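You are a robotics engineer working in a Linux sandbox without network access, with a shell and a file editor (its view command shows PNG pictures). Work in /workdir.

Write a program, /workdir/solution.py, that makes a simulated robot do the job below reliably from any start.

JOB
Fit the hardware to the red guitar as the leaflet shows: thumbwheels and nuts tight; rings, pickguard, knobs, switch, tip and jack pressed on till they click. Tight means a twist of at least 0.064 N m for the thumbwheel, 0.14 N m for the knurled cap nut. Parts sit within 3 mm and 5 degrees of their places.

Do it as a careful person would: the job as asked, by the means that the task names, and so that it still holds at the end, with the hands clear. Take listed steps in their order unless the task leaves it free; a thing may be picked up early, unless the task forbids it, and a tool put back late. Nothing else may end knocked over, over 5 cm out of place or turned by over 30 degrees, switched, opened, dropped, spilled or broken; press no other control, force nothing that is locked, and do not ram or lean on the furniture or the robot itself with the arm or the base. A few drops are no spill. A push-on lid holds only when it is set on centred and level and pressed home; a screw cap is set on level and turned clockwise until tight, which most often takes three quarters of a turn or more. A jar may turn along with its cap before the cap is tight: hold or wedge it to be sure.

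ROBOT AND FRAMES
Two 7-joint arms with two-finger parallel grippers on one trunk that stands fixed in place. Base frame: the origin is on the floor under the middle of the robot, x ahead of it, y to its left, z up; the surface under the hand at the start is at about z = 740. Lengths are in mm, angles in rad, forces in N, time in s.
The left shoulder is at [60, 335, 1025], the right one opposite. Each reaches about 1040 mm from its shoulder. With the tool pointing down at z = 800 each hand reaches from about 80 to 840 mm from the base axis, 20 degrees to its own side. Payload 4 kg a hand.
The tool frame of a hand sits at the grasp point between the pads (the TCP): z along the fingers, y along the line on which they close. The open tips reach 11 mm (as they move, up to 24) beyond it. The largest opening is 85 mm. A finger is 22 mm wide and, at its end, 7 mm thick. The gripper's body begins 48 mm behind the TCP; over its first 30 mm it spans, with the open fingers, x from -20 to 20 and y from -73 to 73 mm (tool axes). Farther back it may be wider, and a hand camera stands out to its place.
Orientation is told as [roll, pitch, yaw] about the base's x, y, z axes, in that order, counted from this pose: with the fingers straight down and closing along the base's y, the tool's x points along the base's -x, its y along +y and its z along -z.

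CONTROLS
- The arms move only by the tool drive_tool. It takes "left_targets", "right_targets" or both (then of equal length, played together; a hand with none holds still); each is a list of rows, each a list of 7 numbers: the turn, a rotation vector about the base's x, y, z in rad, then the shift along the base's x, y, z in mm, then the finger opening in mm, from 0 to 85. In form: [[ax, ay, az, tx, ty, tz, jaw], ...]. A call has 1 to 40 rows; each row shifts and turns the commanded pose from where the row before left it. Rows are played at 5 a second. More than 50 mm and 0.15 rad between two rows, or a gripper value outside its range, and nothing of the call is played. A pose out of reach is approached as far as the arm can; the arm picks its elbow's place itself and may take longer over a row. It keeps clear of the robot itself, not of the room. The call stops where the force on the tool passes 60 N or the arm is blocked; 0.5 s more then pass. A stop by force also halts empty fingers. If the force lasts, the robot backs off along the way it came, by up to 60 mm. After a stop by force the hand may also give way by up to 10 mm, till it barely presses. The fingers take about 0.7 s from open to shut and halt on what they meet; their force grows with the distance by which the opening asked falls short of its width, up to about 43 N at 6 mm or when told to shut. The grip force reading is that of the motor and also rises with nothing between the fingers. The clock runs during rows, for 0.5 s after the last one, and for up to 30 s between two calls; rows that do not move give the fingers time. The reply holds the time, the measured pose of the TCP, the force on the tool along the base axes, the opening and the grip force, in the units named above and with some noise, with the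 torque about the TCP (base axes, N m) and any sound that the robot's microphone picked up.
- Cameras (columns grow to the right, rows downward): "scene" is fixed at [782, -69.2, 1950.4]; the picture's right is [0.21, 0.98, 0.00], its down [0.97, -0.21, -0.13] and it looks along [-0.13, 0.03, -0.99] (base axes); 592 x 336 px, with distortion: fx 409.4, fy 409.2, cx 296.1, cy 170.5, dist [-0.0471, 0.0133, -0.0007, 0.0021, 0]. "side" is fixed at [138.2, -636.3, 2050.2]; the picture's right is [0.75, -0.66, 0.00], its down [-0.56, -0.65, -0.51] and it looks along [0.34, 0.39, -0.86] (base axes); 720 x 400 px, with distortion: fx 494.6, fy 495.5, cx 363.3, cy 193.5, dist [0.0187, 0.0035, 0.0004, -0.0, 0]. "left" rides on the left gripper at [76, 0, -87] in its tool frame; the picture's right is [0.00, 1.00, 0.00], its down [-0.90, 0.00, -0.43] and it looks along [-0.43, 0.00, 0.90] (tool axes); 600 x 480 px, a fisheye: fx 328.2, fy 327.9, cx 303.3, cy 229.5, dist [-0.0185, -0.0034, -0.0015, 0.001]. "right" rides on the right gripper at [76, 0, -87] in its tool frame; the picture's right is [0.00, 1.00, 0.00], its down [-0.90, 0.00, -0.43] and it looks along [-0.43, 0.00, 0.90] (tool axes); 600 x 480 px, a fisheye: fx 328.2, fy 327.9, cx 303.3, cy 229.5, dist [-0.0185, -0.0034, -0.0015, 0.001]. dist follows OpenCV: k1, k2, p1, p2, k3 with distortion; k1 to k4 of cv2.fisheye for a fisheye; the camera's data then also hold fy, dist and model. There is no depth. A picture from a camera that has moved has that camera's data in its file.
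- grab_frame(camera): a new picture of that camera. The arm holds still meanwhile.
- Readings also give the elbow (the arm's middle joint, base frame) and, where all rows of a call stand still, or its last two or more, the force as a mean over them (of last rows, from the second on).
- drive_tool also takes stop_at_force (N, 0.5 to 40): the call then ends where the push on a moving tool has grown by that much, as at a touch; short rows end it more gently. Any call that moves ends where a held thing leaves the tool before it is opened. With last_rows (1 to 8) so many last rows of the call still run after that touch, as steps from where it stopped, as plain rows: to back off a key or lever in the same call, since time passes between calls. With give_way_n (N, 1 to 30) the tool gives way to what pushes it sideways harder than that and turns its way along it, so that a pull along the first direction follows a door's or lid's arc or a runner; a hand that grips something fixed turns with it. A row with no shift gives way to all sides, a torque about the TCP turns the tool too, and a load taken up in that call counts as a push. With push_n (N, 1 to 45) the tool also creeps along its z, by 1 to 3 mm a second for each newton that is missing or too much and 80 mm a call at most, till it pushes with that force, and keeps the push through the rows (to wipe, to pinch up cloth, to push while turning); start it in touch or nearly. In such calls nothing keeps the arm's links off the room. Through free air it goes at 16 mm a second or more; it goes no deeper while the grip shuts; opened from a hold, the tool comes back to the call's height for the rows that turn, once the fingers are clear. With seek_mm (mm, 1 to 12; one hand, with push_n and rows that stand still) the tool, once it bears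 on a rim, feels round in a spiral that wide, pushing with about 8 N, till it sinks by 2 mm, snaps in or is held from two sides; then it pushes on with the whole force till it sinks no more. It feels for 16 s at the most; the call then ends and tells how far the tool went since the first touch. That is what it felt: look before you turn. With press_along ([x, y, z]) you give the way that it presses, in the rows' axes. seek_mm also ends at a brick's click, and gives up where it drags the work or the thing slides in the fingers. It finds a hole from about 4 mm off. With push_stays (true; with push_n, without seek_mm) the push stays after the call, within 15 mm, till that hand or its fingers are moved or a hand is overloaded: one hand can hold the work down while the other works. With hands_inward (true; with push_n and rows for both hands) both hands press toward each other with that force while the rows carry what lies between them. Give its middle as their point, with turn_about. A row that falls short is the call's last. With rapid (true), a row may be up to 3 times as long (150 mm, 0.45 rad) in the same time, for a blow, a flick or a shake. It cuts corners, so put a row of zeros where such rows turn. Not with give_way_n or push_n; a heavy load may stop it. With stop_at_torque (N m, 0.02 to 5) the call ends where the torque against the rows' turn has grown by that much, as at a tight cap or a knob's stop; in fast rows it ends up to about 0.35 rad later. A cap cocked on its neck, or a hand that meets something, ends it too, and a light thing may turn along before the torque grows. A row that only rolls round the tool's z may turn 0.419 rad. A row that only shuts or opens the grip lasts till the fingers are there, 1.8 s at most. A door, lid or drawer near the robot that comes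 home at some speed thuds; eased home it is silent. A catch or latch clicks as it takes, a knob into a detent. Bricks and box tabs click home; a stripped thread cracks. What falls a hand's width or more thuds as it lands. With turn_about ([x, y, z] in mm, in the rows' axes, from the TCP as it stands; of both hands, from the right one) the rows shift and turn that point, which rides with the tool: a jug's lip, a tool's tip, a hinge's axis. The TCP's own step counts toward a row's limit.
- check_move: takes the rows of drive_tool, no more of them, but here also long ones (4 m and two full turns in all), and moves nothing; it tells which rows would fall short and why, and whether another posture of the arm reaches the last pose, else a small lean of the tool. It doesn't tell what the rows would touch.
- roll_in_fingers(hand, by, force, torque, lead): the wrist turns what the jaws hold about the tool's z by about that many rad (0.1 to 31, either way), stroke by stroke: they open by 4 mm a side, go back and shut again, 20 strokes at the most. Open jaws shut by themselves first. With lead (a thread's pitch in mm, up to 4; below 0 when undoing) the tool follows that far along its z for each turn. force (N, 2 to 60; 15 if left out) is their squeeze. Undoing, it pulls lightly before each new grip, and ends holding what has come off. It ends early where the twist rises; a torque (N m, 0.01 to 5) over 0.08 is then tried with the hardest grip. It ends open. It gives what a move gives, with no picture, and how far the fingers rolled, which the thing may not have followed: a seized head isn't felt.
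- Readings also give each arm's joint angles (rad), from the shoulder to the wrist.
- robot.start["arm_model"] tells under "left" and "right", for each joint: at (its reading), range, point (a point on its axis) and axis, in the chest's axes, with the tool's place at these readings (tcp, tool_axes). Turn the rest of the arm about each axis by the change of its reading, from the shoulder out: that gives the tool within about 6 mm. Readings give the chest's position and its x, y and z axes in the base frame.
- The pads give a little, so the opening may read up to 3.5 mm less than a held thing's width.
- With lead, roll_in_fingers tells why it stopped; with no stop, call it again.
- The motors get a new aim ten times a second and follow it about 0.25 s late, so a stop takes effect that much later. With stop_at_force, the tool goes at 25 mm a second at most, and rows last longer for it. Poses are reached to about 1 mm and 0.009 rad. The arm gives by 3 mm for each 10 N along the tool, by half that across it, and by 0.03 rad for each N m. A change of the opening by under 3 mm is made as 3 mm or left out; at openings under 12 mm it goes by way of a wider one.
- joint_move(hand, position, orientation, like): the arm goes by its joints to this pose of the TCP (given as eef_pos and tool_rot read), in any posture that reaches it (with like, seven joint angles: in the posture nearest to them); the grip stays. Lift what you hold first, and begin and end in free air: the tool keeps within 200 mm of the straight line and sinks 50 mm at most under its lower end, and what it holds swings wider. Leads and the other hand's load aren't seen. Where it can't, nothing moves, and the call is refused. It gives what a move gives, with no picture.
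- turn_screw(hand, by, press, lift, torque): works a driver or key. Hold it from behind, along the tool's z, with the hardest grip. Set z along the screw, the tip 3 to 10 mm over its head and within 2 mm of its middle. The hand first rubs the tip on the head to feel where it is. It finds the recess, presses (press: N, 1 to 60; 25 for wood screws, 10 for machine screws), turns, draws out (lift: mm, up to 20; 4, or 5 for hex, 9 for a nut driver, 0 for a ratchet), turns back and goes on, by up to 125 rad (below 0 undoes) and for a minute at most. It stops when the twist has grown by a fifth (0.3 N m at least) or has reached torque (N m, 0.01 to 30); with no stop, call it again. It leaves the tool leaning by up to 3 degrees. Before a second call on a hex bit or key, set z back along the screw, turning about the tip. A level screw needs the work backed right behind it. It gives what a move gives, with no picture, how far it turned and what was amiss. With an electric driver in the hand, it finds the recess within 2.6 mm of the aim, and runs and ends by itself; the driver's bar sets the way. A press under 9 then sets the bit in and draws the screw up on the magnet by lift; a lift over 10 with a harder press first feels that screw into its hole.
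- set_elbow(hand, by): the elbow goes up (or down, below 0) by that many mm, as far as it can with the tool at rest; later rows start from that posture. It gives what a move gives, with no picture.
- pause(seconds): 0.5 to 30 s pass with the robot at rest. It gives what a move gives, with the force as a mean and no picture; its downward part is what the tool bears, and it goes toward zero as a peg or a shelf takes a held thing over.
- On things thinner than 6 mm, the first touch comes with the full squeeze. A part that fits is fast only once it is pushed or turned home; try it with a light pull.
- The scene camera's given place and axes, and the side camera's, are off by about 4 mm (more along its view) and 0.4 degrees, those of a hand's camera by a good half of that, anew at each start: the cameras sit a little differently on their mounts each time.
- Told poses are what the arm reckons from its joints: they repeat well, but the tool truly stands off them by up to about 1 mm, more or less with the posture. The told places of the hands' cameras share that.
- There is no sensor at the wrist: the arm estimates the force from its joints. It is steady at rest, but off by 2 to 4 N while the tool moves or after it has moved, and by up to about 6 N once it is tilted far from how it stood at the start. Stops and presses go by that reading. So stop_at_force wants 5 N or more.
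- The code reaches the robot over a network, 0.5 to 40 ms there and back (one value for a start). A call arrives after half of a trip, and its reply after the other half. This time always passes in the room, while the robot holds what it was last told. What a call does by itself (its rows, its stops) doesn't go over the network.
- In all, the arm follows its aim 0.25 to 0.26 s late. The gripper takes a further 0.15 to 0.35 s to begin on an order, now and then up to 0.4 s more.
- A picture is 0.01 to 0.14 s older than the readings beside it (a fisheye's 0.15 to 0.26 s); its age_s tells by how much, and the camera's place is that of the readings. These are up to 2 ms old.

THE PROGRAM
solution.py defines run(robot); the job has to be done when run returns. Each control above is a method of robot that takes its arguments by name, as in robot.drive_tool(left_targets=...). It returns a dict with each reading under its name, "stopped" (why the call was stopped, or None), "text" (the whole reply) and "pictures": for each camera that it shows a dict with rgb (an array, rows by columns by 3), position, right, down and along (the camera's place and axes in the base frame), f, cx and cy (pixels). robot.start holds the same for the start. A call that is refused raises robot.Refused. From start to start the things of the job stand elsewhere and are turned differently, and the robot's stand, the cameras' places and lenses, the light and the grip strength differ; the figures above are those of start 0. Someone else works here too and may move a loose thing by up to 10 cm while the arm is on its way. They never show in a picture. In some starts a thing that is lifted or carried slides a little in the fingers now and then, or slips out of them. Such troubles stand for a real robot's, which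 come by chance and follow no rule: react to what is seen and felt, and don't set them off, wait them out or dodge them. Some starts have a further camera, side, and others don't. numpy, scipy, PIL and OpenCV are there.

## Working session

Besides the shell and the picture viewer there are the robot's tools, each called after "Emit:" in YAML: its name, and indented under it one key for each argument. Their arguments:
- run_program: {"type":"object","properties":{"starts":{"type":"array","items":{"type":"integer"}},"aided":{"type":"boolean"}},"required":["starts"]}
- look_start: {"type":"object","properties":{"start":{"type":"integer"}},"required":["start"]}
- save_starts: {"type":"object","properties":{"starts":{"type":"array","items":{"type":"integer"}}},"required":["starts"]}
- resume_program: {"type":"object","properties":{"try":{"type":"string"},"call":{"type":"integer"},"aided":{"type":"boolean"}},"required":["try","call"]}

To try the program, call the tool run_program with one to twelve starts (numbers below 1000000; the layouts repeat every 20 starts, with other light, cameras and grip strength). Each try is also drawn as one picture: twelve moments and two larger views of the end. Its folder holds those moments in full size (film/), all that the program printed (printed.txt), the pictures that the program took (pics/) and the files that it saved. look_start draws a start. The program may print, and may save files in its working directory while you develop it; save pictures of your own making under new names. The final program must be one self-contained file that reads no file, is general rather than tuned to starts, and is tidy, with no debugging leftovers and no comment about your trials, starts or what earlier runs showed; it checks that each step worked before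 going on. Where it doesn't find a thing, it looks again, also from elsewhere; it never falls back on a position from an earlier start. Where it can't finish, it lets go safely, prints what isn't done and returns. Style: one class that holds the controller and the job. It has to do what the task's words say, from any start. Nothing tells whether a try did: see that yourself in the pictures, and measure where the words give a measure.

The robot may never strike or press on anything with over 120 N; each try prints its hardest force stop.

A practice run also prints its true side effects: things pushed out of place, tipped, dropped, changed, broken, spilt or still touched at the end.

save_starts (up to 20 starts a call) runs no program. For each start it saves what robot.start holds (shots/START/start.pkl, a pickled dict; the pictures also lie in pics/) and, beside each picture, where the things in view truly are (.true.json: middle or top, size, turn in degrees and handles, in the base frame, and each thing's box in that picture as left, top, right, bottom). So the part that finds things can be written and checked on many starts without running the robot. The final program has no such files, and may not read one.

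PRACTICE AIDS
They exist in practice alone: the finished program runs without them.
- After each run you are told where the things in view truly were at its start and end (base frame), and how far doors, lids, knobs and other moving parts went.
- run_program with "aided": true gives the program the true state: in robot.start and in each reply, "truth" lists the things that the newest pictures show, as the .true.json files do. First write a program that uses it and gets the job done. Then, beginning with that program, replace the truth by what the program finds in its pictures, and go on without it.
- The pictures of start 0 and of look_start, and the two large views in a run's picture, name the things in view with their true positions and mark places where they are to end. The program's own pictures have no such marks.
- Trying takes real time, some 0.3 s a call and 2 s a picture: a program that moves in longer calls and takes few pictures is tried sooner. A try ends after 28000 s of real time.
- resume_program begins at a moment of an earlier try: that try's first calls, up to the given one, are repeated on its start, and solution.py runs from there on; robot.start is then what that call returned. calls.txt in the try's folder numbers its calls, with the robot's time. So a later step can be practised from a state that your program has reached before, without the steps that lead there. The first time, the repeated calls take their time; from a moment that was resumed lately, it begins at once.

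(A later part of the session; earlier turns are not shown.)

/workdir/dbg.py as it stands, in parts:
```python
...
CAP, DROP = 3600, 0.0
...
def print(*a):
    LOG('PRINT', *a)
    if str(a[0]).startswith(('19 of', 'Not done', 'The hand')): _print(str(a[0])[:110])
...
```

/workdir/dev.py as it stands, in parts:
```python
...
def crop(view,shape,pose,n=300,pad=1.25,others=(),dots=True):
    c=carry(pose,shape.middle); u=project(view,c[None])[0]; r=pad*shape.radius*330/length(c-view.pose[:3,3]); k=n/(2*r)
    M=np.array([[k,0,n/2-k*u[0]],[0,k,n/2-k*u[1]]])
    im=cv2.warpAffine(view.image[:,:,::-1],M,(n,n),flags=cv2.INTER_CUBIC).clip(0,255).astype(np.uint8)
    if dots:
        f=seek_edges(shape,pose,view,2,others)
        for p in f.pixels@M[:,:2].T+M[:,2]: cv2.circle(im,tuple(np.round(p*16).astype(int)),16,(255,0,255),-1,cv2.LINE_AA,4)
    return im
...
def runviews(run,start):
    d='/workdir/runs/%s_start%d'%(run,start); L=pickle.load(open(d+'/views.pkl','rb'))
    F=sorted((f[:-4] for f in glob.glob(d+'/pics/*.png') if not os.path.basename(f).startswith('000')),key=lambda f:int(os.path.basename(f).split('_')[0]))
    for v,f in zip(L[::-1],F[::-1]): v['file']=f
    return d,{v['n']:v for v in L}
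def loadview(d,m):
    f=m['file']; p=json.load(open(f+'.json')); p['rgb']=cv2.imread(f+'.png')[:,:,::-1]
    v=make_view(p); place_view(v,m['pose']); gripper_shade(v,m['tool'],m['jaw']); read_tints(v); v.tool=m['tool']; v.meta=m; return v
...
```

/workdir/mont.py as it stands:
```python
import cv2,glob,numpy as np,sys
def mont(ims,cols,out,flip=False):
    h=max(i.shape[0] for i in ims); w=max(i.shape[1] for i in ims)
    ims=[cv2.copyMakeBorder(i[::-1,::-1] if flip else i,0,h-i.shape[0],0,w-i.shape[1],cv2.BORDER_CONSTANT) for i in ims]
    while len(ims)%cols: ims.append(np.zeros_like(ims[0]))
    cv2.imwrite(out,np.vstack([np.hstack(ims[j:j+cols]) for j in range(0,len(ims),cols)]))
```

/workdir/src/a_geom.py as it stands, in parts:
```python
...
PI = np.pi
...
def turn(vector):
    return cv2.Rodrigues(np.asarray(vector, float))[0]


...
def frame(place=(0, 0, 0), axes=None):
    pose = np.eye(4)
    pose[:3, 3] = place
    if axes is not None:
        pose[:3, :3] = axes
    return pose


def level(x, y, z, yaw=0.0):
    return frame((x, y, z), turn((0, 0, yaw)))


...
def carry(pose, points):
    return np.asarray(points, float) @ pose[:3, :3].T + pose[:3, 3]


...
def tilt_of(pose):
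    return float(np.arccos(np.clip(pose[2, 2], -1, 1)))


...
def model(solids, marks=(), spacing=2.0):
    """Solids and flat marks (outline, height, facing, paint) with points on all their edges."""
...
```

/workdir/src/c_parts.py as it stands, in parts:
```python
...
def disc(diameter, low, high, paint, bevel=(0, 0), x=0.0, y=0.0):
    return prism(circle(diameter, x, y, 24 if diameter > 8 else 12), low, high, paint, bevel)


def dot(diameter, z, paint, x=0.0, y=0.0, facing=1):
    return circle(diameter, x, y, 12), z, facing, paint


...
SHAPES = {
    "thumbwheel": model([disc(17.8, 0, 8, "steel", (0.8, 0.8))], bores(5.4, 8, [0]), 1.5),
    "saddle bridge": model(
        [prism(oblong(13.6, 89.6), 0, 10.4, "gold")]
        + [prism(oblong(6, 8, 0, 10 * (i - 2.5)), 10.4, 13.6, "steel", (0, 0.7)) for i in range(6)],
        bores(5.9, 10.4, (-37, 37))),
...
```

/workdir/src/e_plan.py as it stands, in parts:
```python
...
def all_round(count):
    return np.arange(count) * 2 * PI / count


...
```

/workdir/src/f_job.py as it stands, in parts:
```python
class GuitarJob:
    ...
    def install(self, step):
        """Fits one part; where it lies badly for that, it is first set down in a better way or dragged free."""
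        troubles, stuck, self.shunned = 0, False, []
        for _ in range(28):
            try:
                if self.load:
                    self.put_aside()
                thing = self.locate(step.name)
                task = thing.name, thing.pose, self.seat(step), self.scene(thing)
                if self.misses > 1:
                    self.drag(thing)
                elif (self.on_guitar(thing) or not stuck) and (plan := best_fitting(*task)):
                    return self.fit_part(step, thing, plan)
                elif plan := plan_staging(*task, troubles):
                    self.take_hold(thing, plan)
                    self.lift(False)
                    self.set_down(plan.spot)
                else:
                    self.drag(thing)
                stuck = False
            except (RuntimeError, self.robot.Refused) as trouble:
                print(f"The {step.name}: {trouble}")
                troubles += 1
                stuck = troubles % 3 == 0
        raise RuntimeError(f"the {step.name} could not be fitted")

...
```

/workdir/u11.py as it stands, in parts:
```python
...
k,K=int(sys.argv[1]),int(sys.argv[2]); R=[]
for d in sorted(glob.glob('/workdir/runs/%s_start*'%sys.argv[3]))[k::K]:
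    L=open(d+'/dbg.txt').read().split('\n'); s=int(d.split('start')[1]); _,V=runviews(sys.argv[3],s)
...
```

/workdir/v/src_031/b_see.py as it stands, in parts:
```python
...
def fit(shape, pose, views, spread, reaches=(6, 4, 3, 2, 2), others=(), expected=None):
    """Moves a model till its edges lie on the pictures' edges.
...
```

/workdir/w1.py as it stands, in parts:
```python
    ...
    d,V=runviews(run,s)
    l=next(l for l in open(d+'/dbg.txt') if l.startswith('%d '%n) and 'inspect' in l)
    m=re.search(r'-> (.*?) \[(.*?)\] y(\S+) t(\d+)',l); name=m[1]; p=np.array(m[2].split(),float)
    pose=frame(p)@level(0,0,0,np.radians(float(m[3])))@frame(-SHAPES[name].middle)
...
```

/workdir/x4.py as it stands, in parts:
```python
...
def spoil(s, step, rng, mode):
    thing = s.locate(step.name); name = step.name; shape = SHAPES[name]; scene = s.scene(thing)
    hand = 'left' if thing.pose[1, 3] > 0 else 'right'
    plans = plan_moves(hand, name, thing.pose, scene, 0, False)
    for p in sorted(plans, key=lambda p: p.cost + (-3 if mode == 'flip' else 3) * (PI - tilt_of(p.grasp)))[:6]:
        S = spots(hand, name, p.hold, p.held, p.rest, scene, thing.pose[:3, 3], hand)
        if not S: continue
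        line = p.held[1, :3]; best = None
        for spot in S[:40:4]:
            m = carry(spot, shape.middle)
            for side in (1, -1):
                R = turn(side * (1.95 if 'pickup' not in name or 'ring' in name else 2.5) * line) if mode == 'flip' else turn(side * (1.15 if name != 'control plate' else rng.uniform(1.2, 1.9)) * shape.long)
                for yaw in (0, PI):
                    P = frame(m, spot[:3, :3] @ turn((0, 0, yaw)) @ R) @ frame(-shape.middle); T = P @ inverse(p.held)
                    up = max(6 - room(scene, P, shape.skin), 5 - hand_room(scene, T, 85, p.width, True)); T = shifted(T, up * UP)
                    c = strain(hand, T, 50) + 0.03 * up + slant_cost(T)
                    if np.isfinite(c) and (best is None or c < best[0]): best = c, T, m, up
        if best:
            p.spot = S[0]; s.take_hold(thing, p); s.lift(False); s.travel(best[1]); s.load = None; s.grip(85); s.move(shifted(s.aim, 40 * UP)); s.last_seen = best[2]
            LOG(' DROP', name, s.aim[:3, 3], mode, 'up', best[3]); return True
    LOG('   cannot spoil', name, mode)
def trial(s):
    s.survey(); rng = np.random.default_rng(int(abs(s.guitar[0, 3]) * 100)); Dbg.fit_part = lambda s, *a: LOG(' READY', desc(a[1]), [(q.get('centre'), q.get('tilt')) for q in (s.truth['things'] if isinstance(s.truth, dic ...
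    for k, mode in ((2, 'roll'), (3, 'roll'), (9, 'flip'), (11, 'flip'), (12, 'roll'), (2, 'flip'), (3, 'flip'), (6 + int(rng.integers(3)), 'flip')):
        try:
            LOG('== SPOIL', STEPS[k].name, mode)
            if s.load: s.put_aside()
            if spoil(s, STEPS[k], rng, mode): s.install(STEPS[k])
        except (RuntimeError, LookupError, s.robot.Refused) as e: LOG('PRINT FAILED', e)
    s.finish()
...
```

Emit:
run_program:
  starts: [140,141,142,143,144,146]
  aided: true

```text
start 140: the program ran to its end; ended at 1646 s after 745 calls; force stops 0; side effects: none; picture: runs/038_start140/film.png
truly, at the start (base frame, mm): painted guitar middle [676.0, -52.0, 773.0], turned -89.0 degrees; covered pickup middle [501.0, 391.0, 763.0], turned 115.0 degrees; twin-coil pickup middle [653.0, 370.0, 763.0], turned -128.0 degrees; slim pickup middle [534.0, 260.0, 763.0], turned -54.0 degrees; control plate middle [711.0, 218.0, 764.0], turned 0.0 degrees; saddle bridge middle [556.0, -325.0, 755.0], turned -90.0 degrees; tailpiece bar middle [876.0, -352.0, 748.0], turned -148.0 degrees; pickup ring middle [692.0, 498.0, 744.0], turned -87.0 degrees; pickup ring middle [654.0, 292.0, 752.0], turned -90.0 degrees; control knob middle [639.0, -385.0, 756.0], turned -90.0 degrees; control knob middle [743.0, -406.0, 756.0], turned -174.0 degrees; control knob middle [522.0, -551.0, 748.0], turned 158.0 degrees; pickguard middle [813.0, 311.0, 752.0], turned -166.0 degrees; thumbwheel middle [558.0, -366.0, 752.0], turned 158.0 degrees; knurled cap nut middle [803.0, -448.0, 755.0], turned -134.0 degrees; thumbwheel middle [580.0, -430.0, 752.0], turned -153.0 degrees
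truly, at the end (base frame, mm): painted guitar middle [676.0, -52.0, 773.0], turned -89.0 degrees; covered pickup middle [502.0, 391.0, 763.0], turned 115.0 degrees; twin-coil pickup middle [654.0, 371.0, 763.0], turned -128.0 degrees; slim pickup middle [588.0, 153.0, 755.0], turned 75.0 degrees; control plate middle [607.0, 315.0, 764.0], turned 165.0 degrees; saddle bridge middle [486.0, -85.0, 747.0], turned -165.0 degrees; tailpiece bar middle [507.0, -689.0, 748.0], turned 0.0 degrees; pickup ring middle [692.0, 498.0, 744.0], turned -87.0 degrees; pickup ring middle [567.0, 493.0, 744.0], turned -135.0 degrees; control knob middle [639.0, -385.0, 756.0], turned -90.0 degrees; control knob middle [743.0, -406.0, 756.0], turned -174.0 degrees; control knob middle [522.0, -551.0, 748.0], turned 158.0 degrees; pickguard middle [756.0, 294.0, 754.0], turned 87.0 degrees; thumbwheel middle [558.0, -366.0, 752.0], turned 158.0 degrees; knurled cap nut middle [803.0, -448.0, 755.0], turned -135.0 degrees; thumbwheel middle [580.0, -430.0, 752.0], turned -153.0 degrees

start 141: the program ran to its end; ended at 1913 s after 909 calls; force stops 0; side effects: gt neck on the floor; picture: runs/038_start141/film.png
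truly, at the start (base frame, mm): painted guitar middle [465.0, -98.0, 773.0], turned -88.0 degrees; covered pickup middle [302.0, 419.0, 755.0], turned -27.0 degrees; twin-coil pickup middle [288.0, 241.0, 762.0], turned -75.0 degrees; slim pickup middle [266.0, 155.0, 755.0], turned 11.0 degrees; control plate middle [511.0, 168.0, 764.0], turned 0.0 degrees; saddle bridge middle [419.0, -366.0, 755.0], turned -102.0 degrees; tailpiece bar middle [333.0, -466.0, 756.0], turned -76.0 degrees; pickup ring middle [481.0, 333.0, 752.0], turned -52.0 degrees; pickup ring middle [454.0, 242.0, 752.0], turned -90.0 degrees; control knob middle [439.0, -435.0, 756.0], turned -90.0 degrees; control knob middle [633.0, -410.0, 748.0], turned -154.0 degrees; control knob middle [635.0, -469.0, 748.0], turned 144.0 degrees; pickguard middle [612.0, 367.0, 749.0], turned -105.0 degrees; thumbwheel middle [346.0, -417.0, 752.0], turned -132.0 degrees; knurled cap nut middle [341.0, -594.0, 747.0], turned 60.0 degrees; thumbwheel middle [473.0, -602.0, 744.0], turned 104.0 degrees
truly, at the end (base frame, mm): painted guitar middle [465.0, -98.0, 773.0], turned -88.0 degrees; covered pickup middle [742.0, 617.0, 15.0], turned 165.0 degrees; twin-coil pickup middle [288.0, 240.0, 762.0], turned -75.0 degrees; slim pickup middle [546.0, 292.0, 763.0], turned -15.0 degrees; control plate middle [475.0, 211.0, 764.0], turned 165.0 degrees; saddle bridge middle [685.0, -361.0, 747.0], turned 66.0 degrees; tailpiece bar middle [337.0, -727.0, 748.0], turned -45.0 degrees; pickup ring middle [481.0, 333.0, 752.0], turned -52.0 degrees; pickup ring middle [395.0, 525.0, 744.0], turned 87.0 degrees; control knob middle [439.0, -435.0, 756.0], turned -90.0 degrees; control knob middle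 [633.0, -410.0, 748.0], turned -154.0 degrees; control knob middle [635.0, -469.0, 748.0], turned 144.0 degrees; pickguard middle [704.0, 457.0, 746.0], turned 50.0 degrees; thumbwheel middle [346.0, -417.0, 752.0], turned -132.0 degrees; knurled cap nut middle [341.0, -594.0, 747.0], turned 60.0 degrees; thumbwheel middle [473.0, -602.0, 744.0], turned 104.0 degrees

start 142: the program ran to its end; ended at 1002 s after 460 calls; force stops 0; side effects: none; picture: runs/038_start142/film.png
truly, at the start (base frame, mm): painted guitar middle [594.0, 41.0, 773.0], turned -87.0 degrees; covered pickup middle [459.0, 530.0, 760.0], turned 160.0 degrees; twin-coil pickup middle [466.0, 406.0, 763.0], turned -144.0 degrees; slim pickup middle [662.0, 308.0, 763.0], turned 152.0 degrees; control plate middle [865.0, 399.0, 757.0], turned -105.0 degrees; saddle bridge middle [470.0, -357.0, 755.0], turned -88.0 degrees; tailpiece bar middle [828.0, -273.0, 748.0], turned 106.0 degrees; pickup ring middle [576.0, 507.0, 752.0], turned -15.0 degrees; pickup ring middle [604.0, 392.0, 752.0], turned -90.0 degrees; control knob middle [589.0, -285.0, 756.0], turned -90.0 degrees; control knob middle [543.0, -275.0, 756.0], turned 104.0 degrees; control knob middle [686.0, -414.0, 748.0], turned 177.0 degrees; pickguard middle [713.0, 435.0, 754.0], turned -90.0 degrees; thumbwheel middle [659.0, -283.0, 752.0], turned 122.0 degrees; knurled cap nut middle [514.0, -422.0, 747.0], turned -49.0 degrees; thumbwheel middle [539.0, -313.0, 752.0], turned -9.0 degrees
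truly, at the end (base frame, mm): painted guitar middle [594.0, 41.0, 773.0], turned -87.0 degrees; covered pickup middle [465.0, 627.0, 755.0], turned 150.0 degrees; twin-coil pickup middle [466.0, 406.0, 763.0], turned -144.0 degrees; slim pickup middle [662.0, 308.0, 763.0], turned 152.0 degrees; control plate middle [664.0, 608.0, 757.0], turned -44.0 degrees; saddle bridge middle [485.0, -530.0, 747.0], turned 165.0 degrees; tailpiece bar middle [547.0, -532.0, 748.0], turned -29.0 degrees; pickup ring middle [545.0, 605.0, 744.0], turned 1.0 degrees; pickup ring middle [604.0, 392.0, 752.0], turned -90.0 degrees; control knob middle [589.0, -285.0, 756.0], turned -90.0 degrees; control knob middle [543.0, -275.0, 756.0], turned 104.0 degrees; control knob middle [686.0, -414.0, 748.0], turned 177.0 degrees; pickguard middle [715.0, 383.0, 754.0], turned -88.0 degrees; thumbwheel middle [659.0, -283.0, 752.0], turned 122.0 degrees; knurled cap nut middle [514.0, -422.0, 747.0], turned -49.0 degrees; thumbwheel middle [539.0, -313.0, 752.0], turned -9.0 degrees

start 143: the program ran to its end; ended at 1941 s after 798 calls; force stops 0; side effects: none; picture: runs/038_start143/film.png
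truly, at the start (base frame, mm): painted guitar middle [635.0, 39.0, 773.0], turned -87.0 degrees; covered pickup middle [742.0, 525.0, 759.0], turned -81.0 degrees; twin-coil pickup middle [551.0, 410.0, 763.0], turned -11.0 degrees; slim pickup middle [507.0, 552.0, 755.0], turned 54.0 degrees; control plate middle [650.0, 312.0, 764.0], turned -178.0 degrees; saddle bridge middle [651.0, -423.0, 747.0], turned 89.0 degrees; tailpiece bar middle [711.0, -225.0, 756.0], turned -90.0 degrees; pickup ring middle [609.0, 534.0, 749.0], turned 143.0 degrees; pickup ring middle [637.0, 384.0, 752.0], turned -87.0 degrees; control knob middle [639.0, -285.0, 756.0], turned -90.0 degrees; control knob middle [553.0, -344.0, 756.0], turned -88.0 degrees; control knob middle [524.0, -302.0, 756.0], turned 178.0 degrees; pickguard middle [807.0, 384.0, 750.0], turned -169.0 degrees; thumbwheel middle [557.0, -438.0, 744.0], turned 20.0 degrees; knurled cap nut middle [771.0, -317.0, 755.0], turned 38.0 degrees; thumbwheel middle [512.0, -264.0, 752.0], turned -25.0 degrees
truly, at the end (base frame, mm): painted guitar middle [635.0, 39.0, 773.0], turned -87.0 degrees; covered pickup middle [665.0, 467.0, 763.0], turned -75.0 degrees; twin-coil pickup middle [551.0, 408.0, 763.0], turned -12.0 degrees; slim pickup middle [507.0, 552.0, 755.0], turned 54.0 degrees; control plate middle [683.0, 324.0, 764.0], turned 15.0 degrees; saddle bridge middle [535.0, -464.0, 747.0], turned -132.0 degrees; tailpiece bar middle [627.0, -473.0, 748.0], turned -30.0 degrees; pickup ring middle [543.0, 627.0, 744.0], turned 60.0 degrees; pickup ring middle [637.0, 382.0, 752.0], turned -88.0 degrees; control knob middle [639.0, -285.0, 756.0], turned -90.0 degrees; control knob middle [553.0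, -344.0, 756.0], turned -88.0 degrees; control knob middle [524.0, -302.0, 756.0], turned 178.0 degrees; pickguard middle [650.0, 589.0, 746.0], turned -163.0 degrees; thumbwheel middle [557.0, -438.0, 744.0], turned 20.0 degrees; knurled cap nut middle [771.0, -317.0, 755.0], turned 38.0 degrees; thumbwheel middle [512.0, -264.0, 752.0], turned -25.0 degrees

start 144: the program ran to its end; ended at 3209 s after 1293 calls; force stops 0; side effects: none; picture: runs/038_start144/film.png
truly, at the start (base frame, mm): painted guitar middle [625.0, -2.0, 773.0], turned -90.0 degrees; covered pickup middle [459.0, 478.0, 759.0], turned -84.0 degrees; twin-coil pickup middle [563.0, 487.0, 759.0], turned 167.0 degrees; slim pickup middle [440.0, 366.0, 763.0], turned -35.0 degrees; control plate middle [640.0, 262.0, 764.0], turned -1.0 degrees; saddle bridge middle [535.0, -278.0, 755.0], turned 127.0 degrees; tailpiece bar middle [488.0, -444.0, 748.0], turned 84.0 degrees; pickup ring middle [871.0, 365.0, 744.0], turned -41.0 degrees; pickup ring middle [585.0, 338.0, 752.0], turned -91.0 degrees; control knob middle [589.0, -335.0, 756.0], turned -90.0 degrees; control knob middle [784.0, -357.0, 748.0], turned -167.0 degrees; control knob middle [534.0, -520.0, 748.0], turned -160.0 degrees; pickguard middle [670.0, 452.0, 752.0], turned -108.0 degrees; thumbwheel middle [477.0, -335.0, 752.0], turned -90.0 degrees; knurled cap nut middle [608.0, -450.0, 747.0], turned -81.0 degrees; thumbwheel middle [586.0, -375.0, 752.0], turned 67.0 degrees
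truly, at the end (base frame, mm): painted guitar middle [625.0, -2.0, 773.0], turned -90.0 degrees; covered pickup middle [459.0, 478.0, 759.0], turned -84.0 degrees; twin-coil pickup middle [563.0, 487.0, 759.0], turned 167.0 degrees; slim pickup middle [440.0, 366.0, 763.0], turned -35.0 degrees; control plate middle [644.0, 255.0, 764.0], turned -1.0 degrees; saddle bridge middle [576.0, -556.0, 747.0], turned -30.0 degrees; tailpiece bar middle [457.0, -553.0, 748.0], turned -15.0 degrees; pickup ring middle [623.0, 602.0, 744.0], turned -158.0 degrees; pickup ring middle [575.0, 367.0, 752.0], turned -89.0 degrees; control knob middle [589.0, -335.0, 756.0], turned -90.0 degrees; control knob middle [784.0, -357.0, 748.0], turned -167.0 degrees; control knob middle [534.0, -520.0, 748.0], turned -160.0 degrees; pickguard middle [623.0, 335.0, 754.0], turned -23.0 degrees; thumbwheel middle [477.0, -335.0, 752.0], turned -90.0 degrees; knurled cap nut middle [608.0, -450.0, 747.0], turned -81.0 degrees; thumbwheel middle [586.0, -375.0, 752.0], turned 67.0 degrees

start 146: the program ran to its end; ended at 3286 s after 1276 calls; force stops 0; side effects: none; picture: runs/038_start146/film.png
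truly, at the start (base frame, mm): painted guitar middle [623.0, -47.0, 773.0], turned -89.0 degrees; covered pickup middle [671.0, 488.0, 755.0], turned -149.0 degrees; twin-coil pickup middle [486.0, 487.0, 755.0], turned -172.0 degrees; slim pickup middle [493.0, 293.0, 763.0], turned 172.0 degrees; control plate middle [710.0, 225.0, 764.0], turned -179.0 degrees; saddle bridge middle [475.0, -478.0, 754.0], turned 1.0 degrees; tailpiece bar middle [661.0, -325.0, 756.0], turned -90.0 degrees; pickup ring middle [851.0, 246.0, 744.0], turned 21.0 degrees; pickup ring middle [606.0, 287.0, 752.0], turned -88.0 degrees; control knob middle [589.0, -385.0, 756.0], turned -90.0 degrees; control knob middle [522.0, -403.0, 756.0], turned -155.0 degrees; control knob middle [543.0, -588.0, 748.0], turned 148.0 degrees; pickguard middle [714.0, 333.0, 754.0], turned -88.0 degrees; thumbwheel middle [687.0, -381.0, 752.0], turned 75.0 degrees; knurled cap nut middle [748.0, -374.0, 755.0], turned -115.0 degrees; thumbwheel middle [552.0, -360.0, 752.0], turned 9.0 degrees
truly, at the end (base frame, mm): painted guitar middle [623.0, -47.0, 773.0], turned -89.0 degrees; covered pickup middle [671.0, 488.0, 755.0], turned -149.0 degrees; twin-coil pickup middle [486.0, 487.0, 755.0], turned -172.0 degrees; slim pickup middle [497.0, 295.0, 763.0], turned 171.0 degrees; control plate middle [654.0, 239.0, 764.0], turned 180.0 degrees; saddle bridge middle [453.0, -600.0, 747.0], turned 150.0 degrees; tailpiece bar middle [633.0, -327.0, 756.0], turned -91.0 degrees; pickup ring middle [851.0, 246.0, 744.0], turned 21.0 degrees; pickup ring middle [576.0, 323.0, 752.0], turned 1.0 degrees; control knob middle [589.0, -385.0, 756.0], turned -90.0 degrees; control knob middle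 [522.0, -403.0, 756.0], turned -155.0 degrees; control knob middle [543.0, -588.0, 748.0], turned 148.0 degrees; pickguard middle [695.0, 346.0, 754.0], turned 102.0 degrees; thumbwheel middle [687.0, -381.0, 752.0], turned 75.0 degrees; knurled cap nut middle [748.0, -374.0, 755.0], turned -115.0 degrees; thumbwheel middle [552.0, -360.0, 752.0], turned 9.0 degrees
```

```bash
cd /workdir && cat > r12.py <<'E'
"""compact per-case chains of a righting test. usage: r12.py RUN [width]"""
import sys,glob,re
W=int(sys.argv[2]) if len(sys.argv)>2 else 260
for d in sorted(glob.glob('/workdir/runs/%s_start*'%sys.argv[1])):
    out=None
    for l in open(d+'/dbg.txt'):
        n=l.split()[0]
        if '== SPOIL' in l:
            if out: print(out[:W])
            out='%s/%s %s:'%(d.split('start')[1],n,l.split('SPOIL')[1].strip().replace('pickup','p.').replace('control ','').replace('saddle ','')); go=False
        if out is None: continue
        if ' DROP ' in l: go=True
        if 'cannot spoil' in l or 'FAILED' in l: out+=' '+l.split(None,2)[2].strip()[:40]
        if not go: continue
        m=re.search(r'inspect .* -> (\S+).*? t(\d+) s(\S+)',l)
        if m: out+=' t%s/%s'%(m[2],m[3][1:])
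        elif 'inspect' in l: out+=' none'
        if ' pick ' in l: out+=' P'
        if 'set down' in l: out+='>'+re.search(r' t(\d+)',l)[1]
        if 'DRAG' in l: out+=' DRAG'
        if ' search' in l: out+=' S'+l.split()[-1]
        if 'PRINT The' in l: out+=' !'+l.split(':')[1].strip()[-12:].replace(' ','_')
        if 'READY' in l: out+=' READY'+str(re.findall(r'\], (\d+|None)\)',l))
    print(out[:W])
E
python r12.py 038 230
```

```text
140/43 bridge roll: S3 t0/.65 READY['0']
140/71 tailpiece bar roll: S3 t180/.60 P>0 t0/.56 READY['0']
140/128 p. ring flip: S3 t5/.46 P>0 t0/.46 READY['0', '0']
140/180 pickguard flip: S3 t12/.14 P !_close_on_it S3 t177/.15 P>0 none none S14 t180/.24 P>0 t0/.53 READY['0']
140/315 plate roll: S3 t132/.11 P>68 t75/.13 P>0 t0/.29 READY['0']
140/383 bridge flip: S3 t4/.30 P>0 t180/.29 P>0 t0/.49 READY['0']
140/455 tailpiece bar flip: S3 t180/.57 P>0 t0/.48 READY['0']
140/503 slim p. flip: S3 t180/.26 P>90 t90/.31 P>0 t180/.24 P>90 t90/.38 P>0 t180/.23 P>90 t90/.34 P>0 t180/.23 P>90 t90/.34 P>0 t180/.24 P>90 t90/.33 P>0 t0/.41 READY['0']
141/42 bridge roll: S3 t0/.54 READY['0']
141/70 tailpiece bar roll: S3 t0/.49 READY['0']
141/100 p. ring flip: S3 t0/.48 READY['0', '90']
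141/131 pickguard flip: S3 t18/.31 P !_close_on_it S3 t12/.36 P !_close_on_it S3 t13/.31 DRAG !_not_find_it S3 none none t17/.31 P !_close_on_it S3 t176/.28 DRAG !'t_get_at_it S3 none t175/.25 P>0 S3 none t0/.73 READY['0']
141/291 plate roll: S3 t70/.17 P !_close_on_it S3 t73/.17 P !_close_on_it S3 t68/.17 DRAG t73/.15 P !_close_on_it S3 t73/.16 P !_close_on_it S3 t73/.16 DRAG t61/.15 P>11 t0/.30 READY['0']
141/449 bridge flip: S3 t90/.35 P>0 t0/.46 READY['0']
141/505 tailpiece bar flip: S3 t176/.53 P>0 t0/.49 READY['0']
141/554 covered p. flip: S3 S14 S14 t0/.06 P>0 t0/.77 S14 t85/.06 P !_close_on_it S3 t97/.06 P !_close_on_it S3 t90/.20 S14 !ot_get_there !ot_get_there !ot_get_there !ot_get_there !ot_get_there !ot_get_there !ot_get_there !ot_get_
142/41 bridge roll: S3 t90/.33 P>0 t0/.43 READY['0']
142/90 tailpiece bar roll: S3 t180/.46 P>0 t3/.45 P>0 t0/.61 READY['0']
142/164 p. ring flip: S3 t180/.26 P>0 t0/.63 READY['0', '0']
142/214 pickguard flip: PRINT FAILED it is no longer where it wa
142/222 plate roll: S3 t73/.16 P>0 t0/.39 READY['0']
142/286 bridge flip: S3 t180/.34 P>0 t0/.44 READY['0']
142/333 tailpiece bar flip: S3 t177/.52 P>0 t0/.44 READY['0']
142/384 covered p. flip: S3 t180/.20 P>90 t90/.26 P>0 t0/.55 READY['0']
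143/41 bridge roll: S3 t138/.41 DRAG !_not_find_it S3 t138/.47 DRAG !_not_find_it S3 none t41/.31 P !_close_on_it S3 t90/.28 DRAG !'t_get_at_it S3 t90/.36 DRAG !'t_get_at_it S3 t90/.30 DRAG !'t_get_at_it S3 t90/.33 DRAG !'t_get_at
143/376 tailpiece bar roll: S3 t0/.53 READY['0']
143/409 p. ring flip: S3 t180/.25 P>0 t0/.51 READY['0', '0']
143/461 pickguard flip: S3 t180/.26 P>0 t0/.77 READY['0']
143/515 plate roll: S3 t73/.20 P !_close_on_it S3 t73/.21 P !_close_on_it S3 t73/.21 DRAG t73/.20 P !_close_on_it S3 t73/.20 P>0 t0/.31 READY['0']
143/635 bridge flip: cannot spoil saddle bridge flip
143/640 tailpiece bar flip: S3 t180/.50 P>0 t0/.53 READY['0']
143/689 covered p. flip: !ot_get_there S14 t180/.17 P>90 t90/.24 P>0 t0/.54 READY['0']
144/41 bridge roll: S3 t0/.45 READY['0']
144/69 tailpiece bar roll: cannot spoil tailpiece bar roll
144/73 p. ring flip: S3 t180/.19 P>0 t0/.38 READY['0', '0']
144/127 pickguard flip: S3 t90/.16 S14 t180/.18 P>0 none S3 t17/.15 DRAG !'t_get_at_it S3 t8/.14 DRAG !'t_get_at_it S3 S14 S14 S14 S14 S14 t7/.11 P !_close_on_it S3 t13/.15 DRAG !'t_get_at_it S3 t12/.18 P !_close_on_it S3 t19/.12 
144/1147 plate roll: cannot spoil control plate roll
144/1185 bridge flip: S3 t180/.33 P>0 t0/.59 READY['0']
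144/1239 tailpiece bar flip: S3 t176/.50 P>0 t0/.46 READY['0']
144/1286 slim p. flip: cannot spoil slim pickup flip
146/42 bridge roll: S3 t180/.29 P>0 t0/.62 READY['0']
146/98 tailpiece bar roll: S3 t0/.54 READY['0']
146/126 p. ring flip: S3 t180/.20 P>0 t0/.42 READY['0', '0']
146/176 pickguard flip: S3 t175/.21 P>0 t0/.76 READY['0']
146/224 plate roll: S3 t80/.15 DRAG !'t_get_at_it S3 t80/.06 DRAG !'t_get_at_it S3 t81/.14 DRAG !'t_get_at_it S3 t81/.16 DRAG !'t_get_at_it S3 t81/.14 DRAG !'t_get_at_it S3 S14 S14 t92/.09 P !_close_on_it S3 t91/.07 DRAG !_not_fin
146/1207 bridge flip: S3 t180/.39 P>0 t0/.61 READY['0']
146/1265 tailpiece bar flip: cannot spoil tailpiece bar flip
146/1270 slim p. flip: cannot spoil slim pickup flip
```

```bash
cd /workdir && cat > r13.py <<'E'
"""crops of the two views of some inspections. usage: r13.py RUN start:call ..."""
from dev import *
import sys,re
ims=[]; run=sys.argv[1]
for a in sys.argv[2:]:
    s,n=map(int,a.split(':')); d,V=runviews(run,s)
    l=next(l for l in open(d+'/dbg.txt') if int(l.split()[0] if l[0].isdigit() else 0)>=n and 'inspect' in l and '-> None' not in l); n=int(l.split()[0]); print(s,l[l.index('->')-45:].strip()[:200],'@',n)
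    m=re.search(r'-> (.*?) \[(.*?)\] y(\S+) t(\d+)',l); name=m[1]; p=np.array(m[2].split(),float)
    pose=frame(p)@frame(-SHAPES[name].middle)
    for k in [k for k in sorted(V) if k<=n][-2:]:
        ims.append(crop(loadview(d,V[k]),SHAPES[name],pose,260,float(os.environ.get('PAD',1.5)),dots=False)); cv2.putText(ims[-1],'%d:%d'%(s,n),(3,14),0,.5,(255,255,255))
ims+=[np.zeros_like(ims[0])]*(-len(ims)%4)
cv2.imwrite('v/a.png',np.vstack([np.hstack(ims[i:i+4]) for i in range(0,len(ims),4)]))
E
python r13.py 038 143:55 143:130 146:240 144:215 141:145 140:545 141:305 143:530; awk '$1>=545 && $1<=580' runs/038_start143/dbg.txt | cut -c1-200
```

```text
143 bridge [625.2 -505.6 747.7] y-108 t84 s0.23 -> saddle bridge [625.2 -506.6 747.2] y72 t138 s0.41 [7.0 7.9 8.0 8.2 6.2] ['saddl t91 y-108 0.16'] @ 71
143 le bridge [537.5 -463.1 750.1] y71 t41 s0.12 -> saddle bridge [535.9 -464.5 746.9] y-129 t90 s0.28 [6.9 6.3 8.0 -10.0 6.3] ['saddl t91 y51 0.19'] @ 136
146 ol plate [674.4 169.0 757.1] y-164 t80 s0.13 -> control plate [674.4 168.0 756.3] y-165 t80 s0.15 [5.5 5.2 6.2 -10.0 0.0] ['contr t4 y-178 0.06'] @ 251
144 pickguard [644.2 301.8 754.4] y179 t16 s0.14 -> pickguard [641.8 300.6 753.9] y179 t17 s0.15 [4.7 3.8 7.7 4.9 0.0] ['pickg t178 y51 0.05'] @ 219
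141 pickguard [646.4 444.8 745.9] y99 t179 s0.27 -> pickguard [647.0 443.0 745.8] y-74 t18 s0.31 [5.3 7.9 7.7 3.3 6.5] ['pickg t179 y104 0.24'] @ 158
140 m pickup [608.2 253.3 756.9] y-120 t90 s1.00 -> slim pickup [607.9 253.5 756.9] y60 t90 s0.31 [7.6 6.7 7.5 -10.0 0.5] ['slim  t90 y-120 0.30'] @ 553
141 ntrol plate [465.0 163.1 762.8] y0 t72 s0.17 -> control plate [464.8 162.9 764.4] y0 t70 s0.17 [4.7 7.0 6.5 -10.0 6.9] ['contr t3 y0 0.08'] @ 324
143 ntrol plate [665.5 304.9 764.2] y1 t73 s0.20 -> control plate [665.6 305.3 763.9] y1 t73 s0.20 [5.5 6.9 6.6 -10.0 0.0] ['contr t35 y1 0.09'] @ 542
549 1382 PRINT The control plate: the fingers did not close on it
557 1400  search control plate 3
557 1400    truth [([665.0, 306.0, 764.0], 73)]
561 1410  inspect control plate [665.6 305.3 763.9] y1 t73 s0.08 -> control plate [665.2 304.8 763.8] y1 t73 s0.21 [5.4 7.0 6.8 -10.0 2.1] ['contr t35 y1 0.09']
561 1410  pick left pitch 30.00 cost 1.73 open 20.00 to [685.2 325.8 748.0] q3 -1.42
569 1432 PRINT The control plate: the fingers did not close on it
577 1451  search control plate 3
577 1451    truth [([665.0, 306.0, 764.0], 73)]
```

View /workdir/v/a.png

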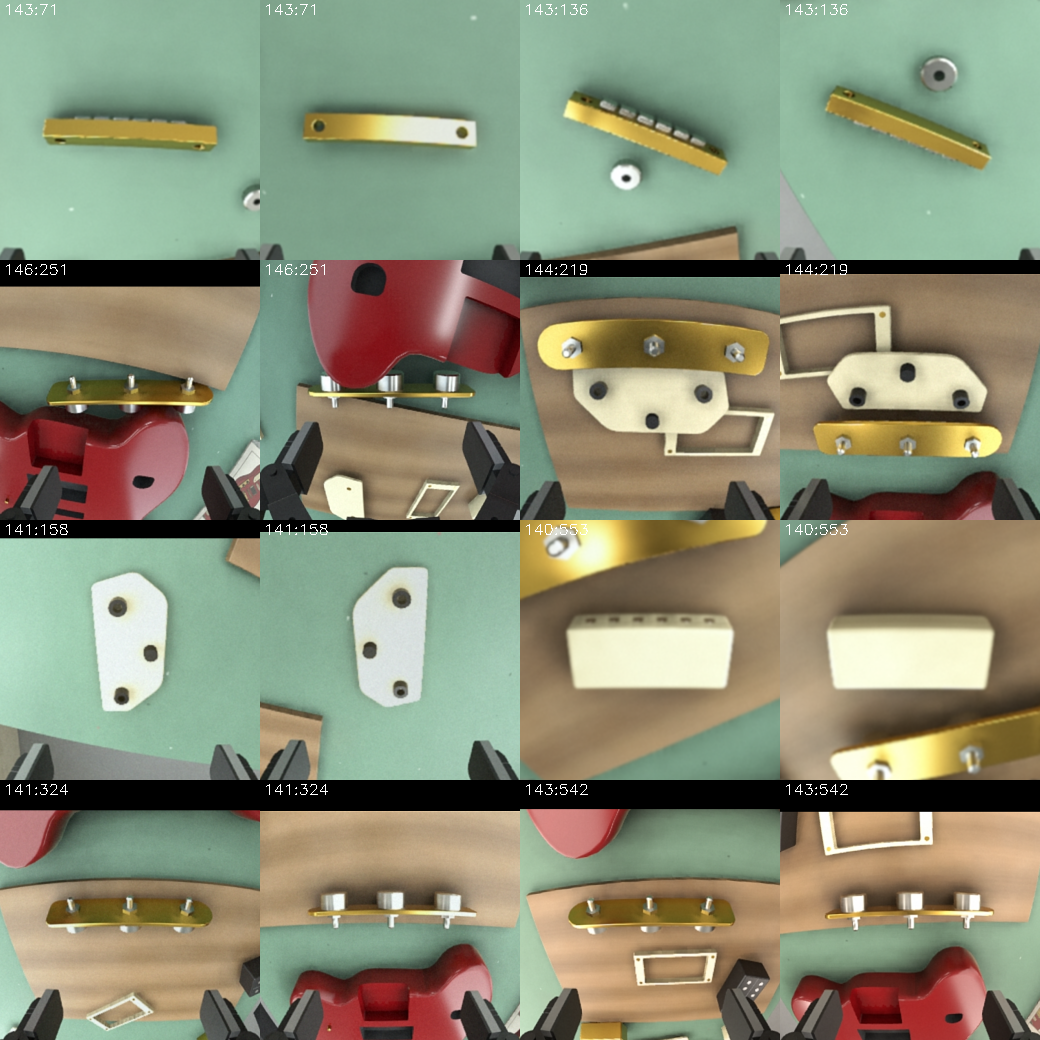

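```bash
cd /workdir && sed -n 545,550p runs/038_start143/calls.txt | cut -c1-300; ls runs/038_start143 | head -30 | tr '\n' ' '; awk '$1>=130 && $1<=150' runs/038_start143/dbg.txt | cut -c1-200; grep -h -A3 "t73.*-> control plate" runs/038_start14[23]/dbg.txt | grep -E "pick|width" | cut -c1-120
```

```text
545 1374.3 s drive_tool
546 1375.5 s drive_tool
547 1378.0 s drive_tool
548 1379.8 s drive_tool
549 1381.5 s drive_tool
550 1382.3 s drive_tool
calls.txt dbg.txt film film.png pics printed.txt solution.py state399.pkl state428.pkl state482.pkl state532.pkl state60.pkl state658.pkl state712.pkl state798.pkl static.pkl views.pkl 132 270  search saddle bridge 3
132 270    truth [([535.0, -464.0, 747.0], 90)]
132 270    new switch tip [564.3 -485.3 747.7] y-175 t90 s0.13
132 270    new switch tip [510.4 -441.0 747.7] y-81 t91 s0.16
136 280  inspect saddle bridge [537.5 -463.1 750.1] y71 t41 s0.12 -> saddle bridge [535.9 -464.5 746.9] y-129 t90 s0.28 [6.9 6.3 8.0 -10.0 6.3] ['saddl t91 y51 0.19']
136 280  DRAG saddle bridge [535.9 -464.5 746.9] y-129 t90 s0.28 None
136 280 PRINT The saddle bridge: the hands can't get at it
142 298  search saddle bridge 3
142 298    truth [([535.0, -464.0, 747.0], 90)]
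146 306  inspect saddle bridge [535.9 -464.5 746.9] y-129 t90 s0.11 -> saddle bridge [535.7 -464.9 746.9] y-129 t90 s0.36 [7.3 6.7 7.8 4.5 0.0] ['saddl t95 y48 0.21']
146 306  DRAG saddle bridge [535.7 -464.9 746.9] y-129 t90 s0.36 None
146 306 PRINT The saddle bridge: the hands can't get at it
542 1361  pick left pitch 15.00 cost 1.65 open 20.00 to [685.2 325.8 748.0] q3 -1.52
561 1410  pick left pitch 30.00 cost 1.73 open 20.00 to [685.2 325.8 748.0] q3 -1.42
595 1499  pick left pitch 22.50 cost 1.74 open 20.00 to [685.2 325.8 748.0] q3 -1.34
615 1548  pick left pitch -30.00 cost 1.87 open 20.00 to [685.2 325.8 748.0] q3 -1.23
621 1563    width 6.00 held [24.3 0.0 39.1]
```

```bash
cd /workdir && cat > w1.py <<'E'
from dev import *
import sys,re
def guard(d1,d2,x,y):
    return model([SHAPES['pickguard'].solids[0]]+[disc(d,0,9,'black',x=a,y=b) for d,a,b in ((d1,-36.5,0),(d1,36.5,0),(d2,x,y))],[dot(6,11.5,'gold',a) for a in (-36.5,36.5)],2.5)
S=guard(*map(float,sys.argv[1:5])); ims=[]
for s,n,p in ((141,158,(646.4,444.8,745.9)),(146,199,None),(143,486,None)):
    d,V=runviews('038',s)
    l=next(l for l in open(d+'/dbg.txt') if int(l.split()[0])>=n-8 and 'inspect pickg' in l); n=int(l.split()[0]); m=re.search(r'-> (.*?) \[(.*?)\]',l); p=np.array(p or m[2].split(),float)
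    views=[loadview(d,V[k]) for k in [k for k in sorted(V) if k<=n][-2:]]
    best=max((fit(S,frame(p)@level(0,0,0,y)@frame(axes=turn((PI,0,0)))@frame(-S.middle),views,(.03,.03,.2,6,6,2),(9,7,5,3,2,2)) for y in all_round(24)),key=lambda r:r[1]); print(s,n,best[1],carry(best[0],S.middle).round(1),np.degrees(tilt_of(best[0])))
    ims+=[crop(v,S,best[0],400,1.0) for v in views]
cv2.imwrite('v/a.png',np.vstack([np.hstack(ims[0::2]),np.hstack(ims[1::2])]))
E
python w1.py 11 8 0 -24
```

```text
141 158 0.6988656333793914 [646.2 444.5 746.6] 179.92461898623165
146 204 0.7458976498415292 [653.  344.1 755.2] 179.50249266864165
143 494 0.6992049034431416 [623.9 567.8 747. ] 179.87920189831732
```

View /workdir/v/a.png

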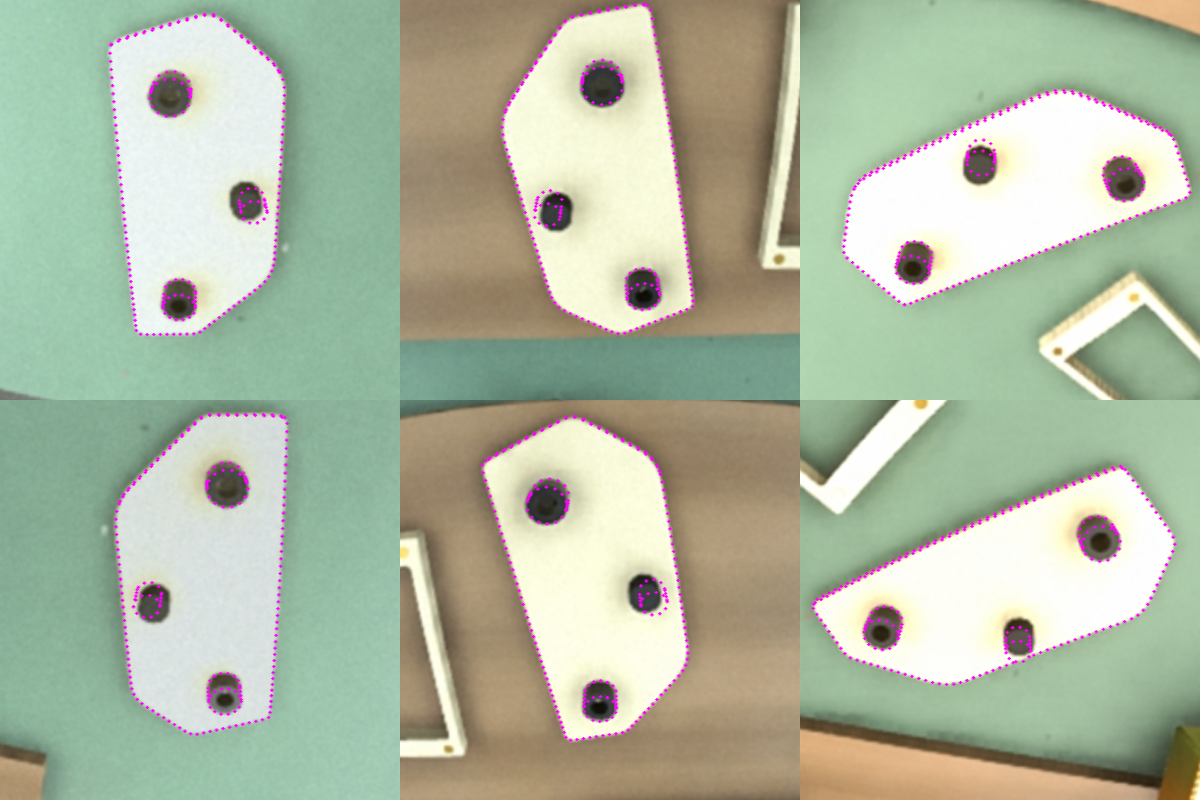

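```bash
cd /workdir && awk '$1>=60 && $1<=131' runs/038_start143/dbg.txt | cut -c1-230; sed -n 72,80p runs/038_start143/calls.txt | tr '\n' ';'
```

```text
60 111  DROP saddle bridge [640.7 -450.7 844.7] roll up 49.73
60 111 == STEP 1 saddle bridge cpu 18.59
67 126  search saddle bridge 3
67 126    truth [([624.0, -506.0, 747.0], 139)]
67 126    new saddle bridge [625.2 -505.6 747.7] y-108 t84 s0.23
71 134  inspect saddle bridge [625.2 -505.6 747.7] y-108 t84 s0.23 -> saddle bridge [625.2 -506.6 747.2] y72 t138 s0.41 [7.0 7.9 8.0 8.2 6.2] ['saddl t91 y-108 0.16']
71 134  DRAG saddle bridge [625.2 -506.6 747.2] y72 t138 s0.41 ('right', array([ 625.86426412, -507.41135513,  781.31531424]), array([ 0.,  0., -1.]), array([ -6.        , -10.39230485,   0.        ]))
79 155 PRINT The saddle bridge: the fingertips did not find it
88 171  search saddle bridge 3
88 171    truth [([625.0, -506.0, 747.0], 139)]
92 179  inspect saddle bridge [625.2 -506.6 747.2] y72 t138 s0.17 -> saddle bridge [625.1 -506.4 747.4] y73 t138 s0.47 [7.5 7.9 8.1 8.6 1.2] ['saddl t40 y-108 0.31']
92 179  DRAG saddle bridge [625.1 -506.4 747.4] y73 t138 s0.47 ('right', array([ 625.76003669, -507.17241333,  781.38480467]), array([ 0.,  0., -1.]), array([ -6.        , -10.39230485,   0.        ]))
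99 198 PRINT The saddle bridge: the fingertips did not find it
107 213  search saddle bridge 3
107 213    truth [([536.0, -465.0, 747.0], 139)]
107 213    new saddle bridge [537.3 -464.0 748.8] y70 t3 s0.16
111 222  inspect saddle bridge [625.1 -506.4 747.4] y73 t138 s0.19 -> None None None
115 235  inspect saddle bridge [537.3 -464.0 748.8] y70 t3 s0.16 -> saddle bridge [537.5 -463.1 750.1] y71 t41 s0.31 [4.3 6.8 8.1 8.9 0.0] ['saddl t91 y-109 0.17']
115 235  pick right pitch 0.00 cost 4.45 open 29.86 to [545.2 -474.2 740.0] q3 -0.46
124 254 PRINT The saddle bridge: the fingers did not close on it
72 144.8 s drive_tool;73 145.9 s drive_tool;74 145.9 s grab_frame;75 148.4 s drive_tool;76 149.8 s drive_tool;77 152.9 s drive_tool;78 153.8 s drive_tool;79 154.9 s drive_tool;80 155.7 s drive_tool;
```

```bash
cd /workdir && grep -n -B7 -m1 "does not get there" runs/038_start141/dbg.txt | cut -c1-200; tail -5 runs/038_start141/dbg.txt | cut -c1-200; grep -h "does not get there" -c runs/03[01]_start*/dbg.txt | tr '\n' ' '; grep -B3 -A3 "does not get there" runs/030_start206/dbg.txt | cut -c1-200
```

```text
226-744 1715  search covered pickup 3
227-744 1715    truth [([742.0, 617.0, 15.0], 180)]
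228-749 1720  inspect covered pickup [403.7 514.6 760.6] y-94 t97 s0.02 -> thumbwheel [354.4 512.8 748.8] y134 t90 s0.20 [7.0 5.5 7.0 -10.0 15.8] ['thumb t91 y2 0.13']
229-769 1757    joint_move [-1.3 0.2 -0.7 1.8 0.2 1.2 2.2]
230-781 1775  search covered pickup 14
231-781 1775    truth [([742.0, 617.0, 15.0], 180)]
232-781 1775    new covered pickup [393.5 517.4 762.9] y-93 t91 s0.04
233:786 1799 PRINT The covered pickup: the arm does not get there
901 1885 PRINT The covered pickup: the arm does not get there
906 1888 PRINT The covered pickup: the arm does not get there
906 1888 PRINT FAILED the covered pickup could not be fitted
909 1898    joint_move [-1.3 0.2 -0.7 1.8 0.2 1.2 2.2]
909 1913 END cpu 296.98
0 0 0 0 0 0 1 0 0 0 0 0 0 0 0 0 0 0 0 0 0 0 624 1575  inspect switch [662.4 -526.8 759.0] y-4 t0 s0.50 -> switch [662.8 -526.6 759.5] y-7 t0 s0.47 [7.1 7.4 8.9 -10.0 0.4] ['switc t63 y110 0.07']
624 1575  pick right pitch -11.46 cost 1.19 open 29.60 to seat q3 -0.21
631 1588    width 15.70 held [-3.6 -0.0 46.0]
638 1601 PRINT The switch: the arm does not get there
641 1608    load slid 0.72 0.58 [-0.7 0.0 -0.2] [0.1 -0.3 0.0]
644 1614    set down switch [451.8 -21.6 759.5] y135 t0 s1.00
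653 1629  inspect switch [451.8 -21.6 759.5] y135 t0 s1.00 -> switch [452.2 -22.0 759.5] y135 t0 s0.39 [7.6 6.3 8.1 -10.0 0.0] []
```

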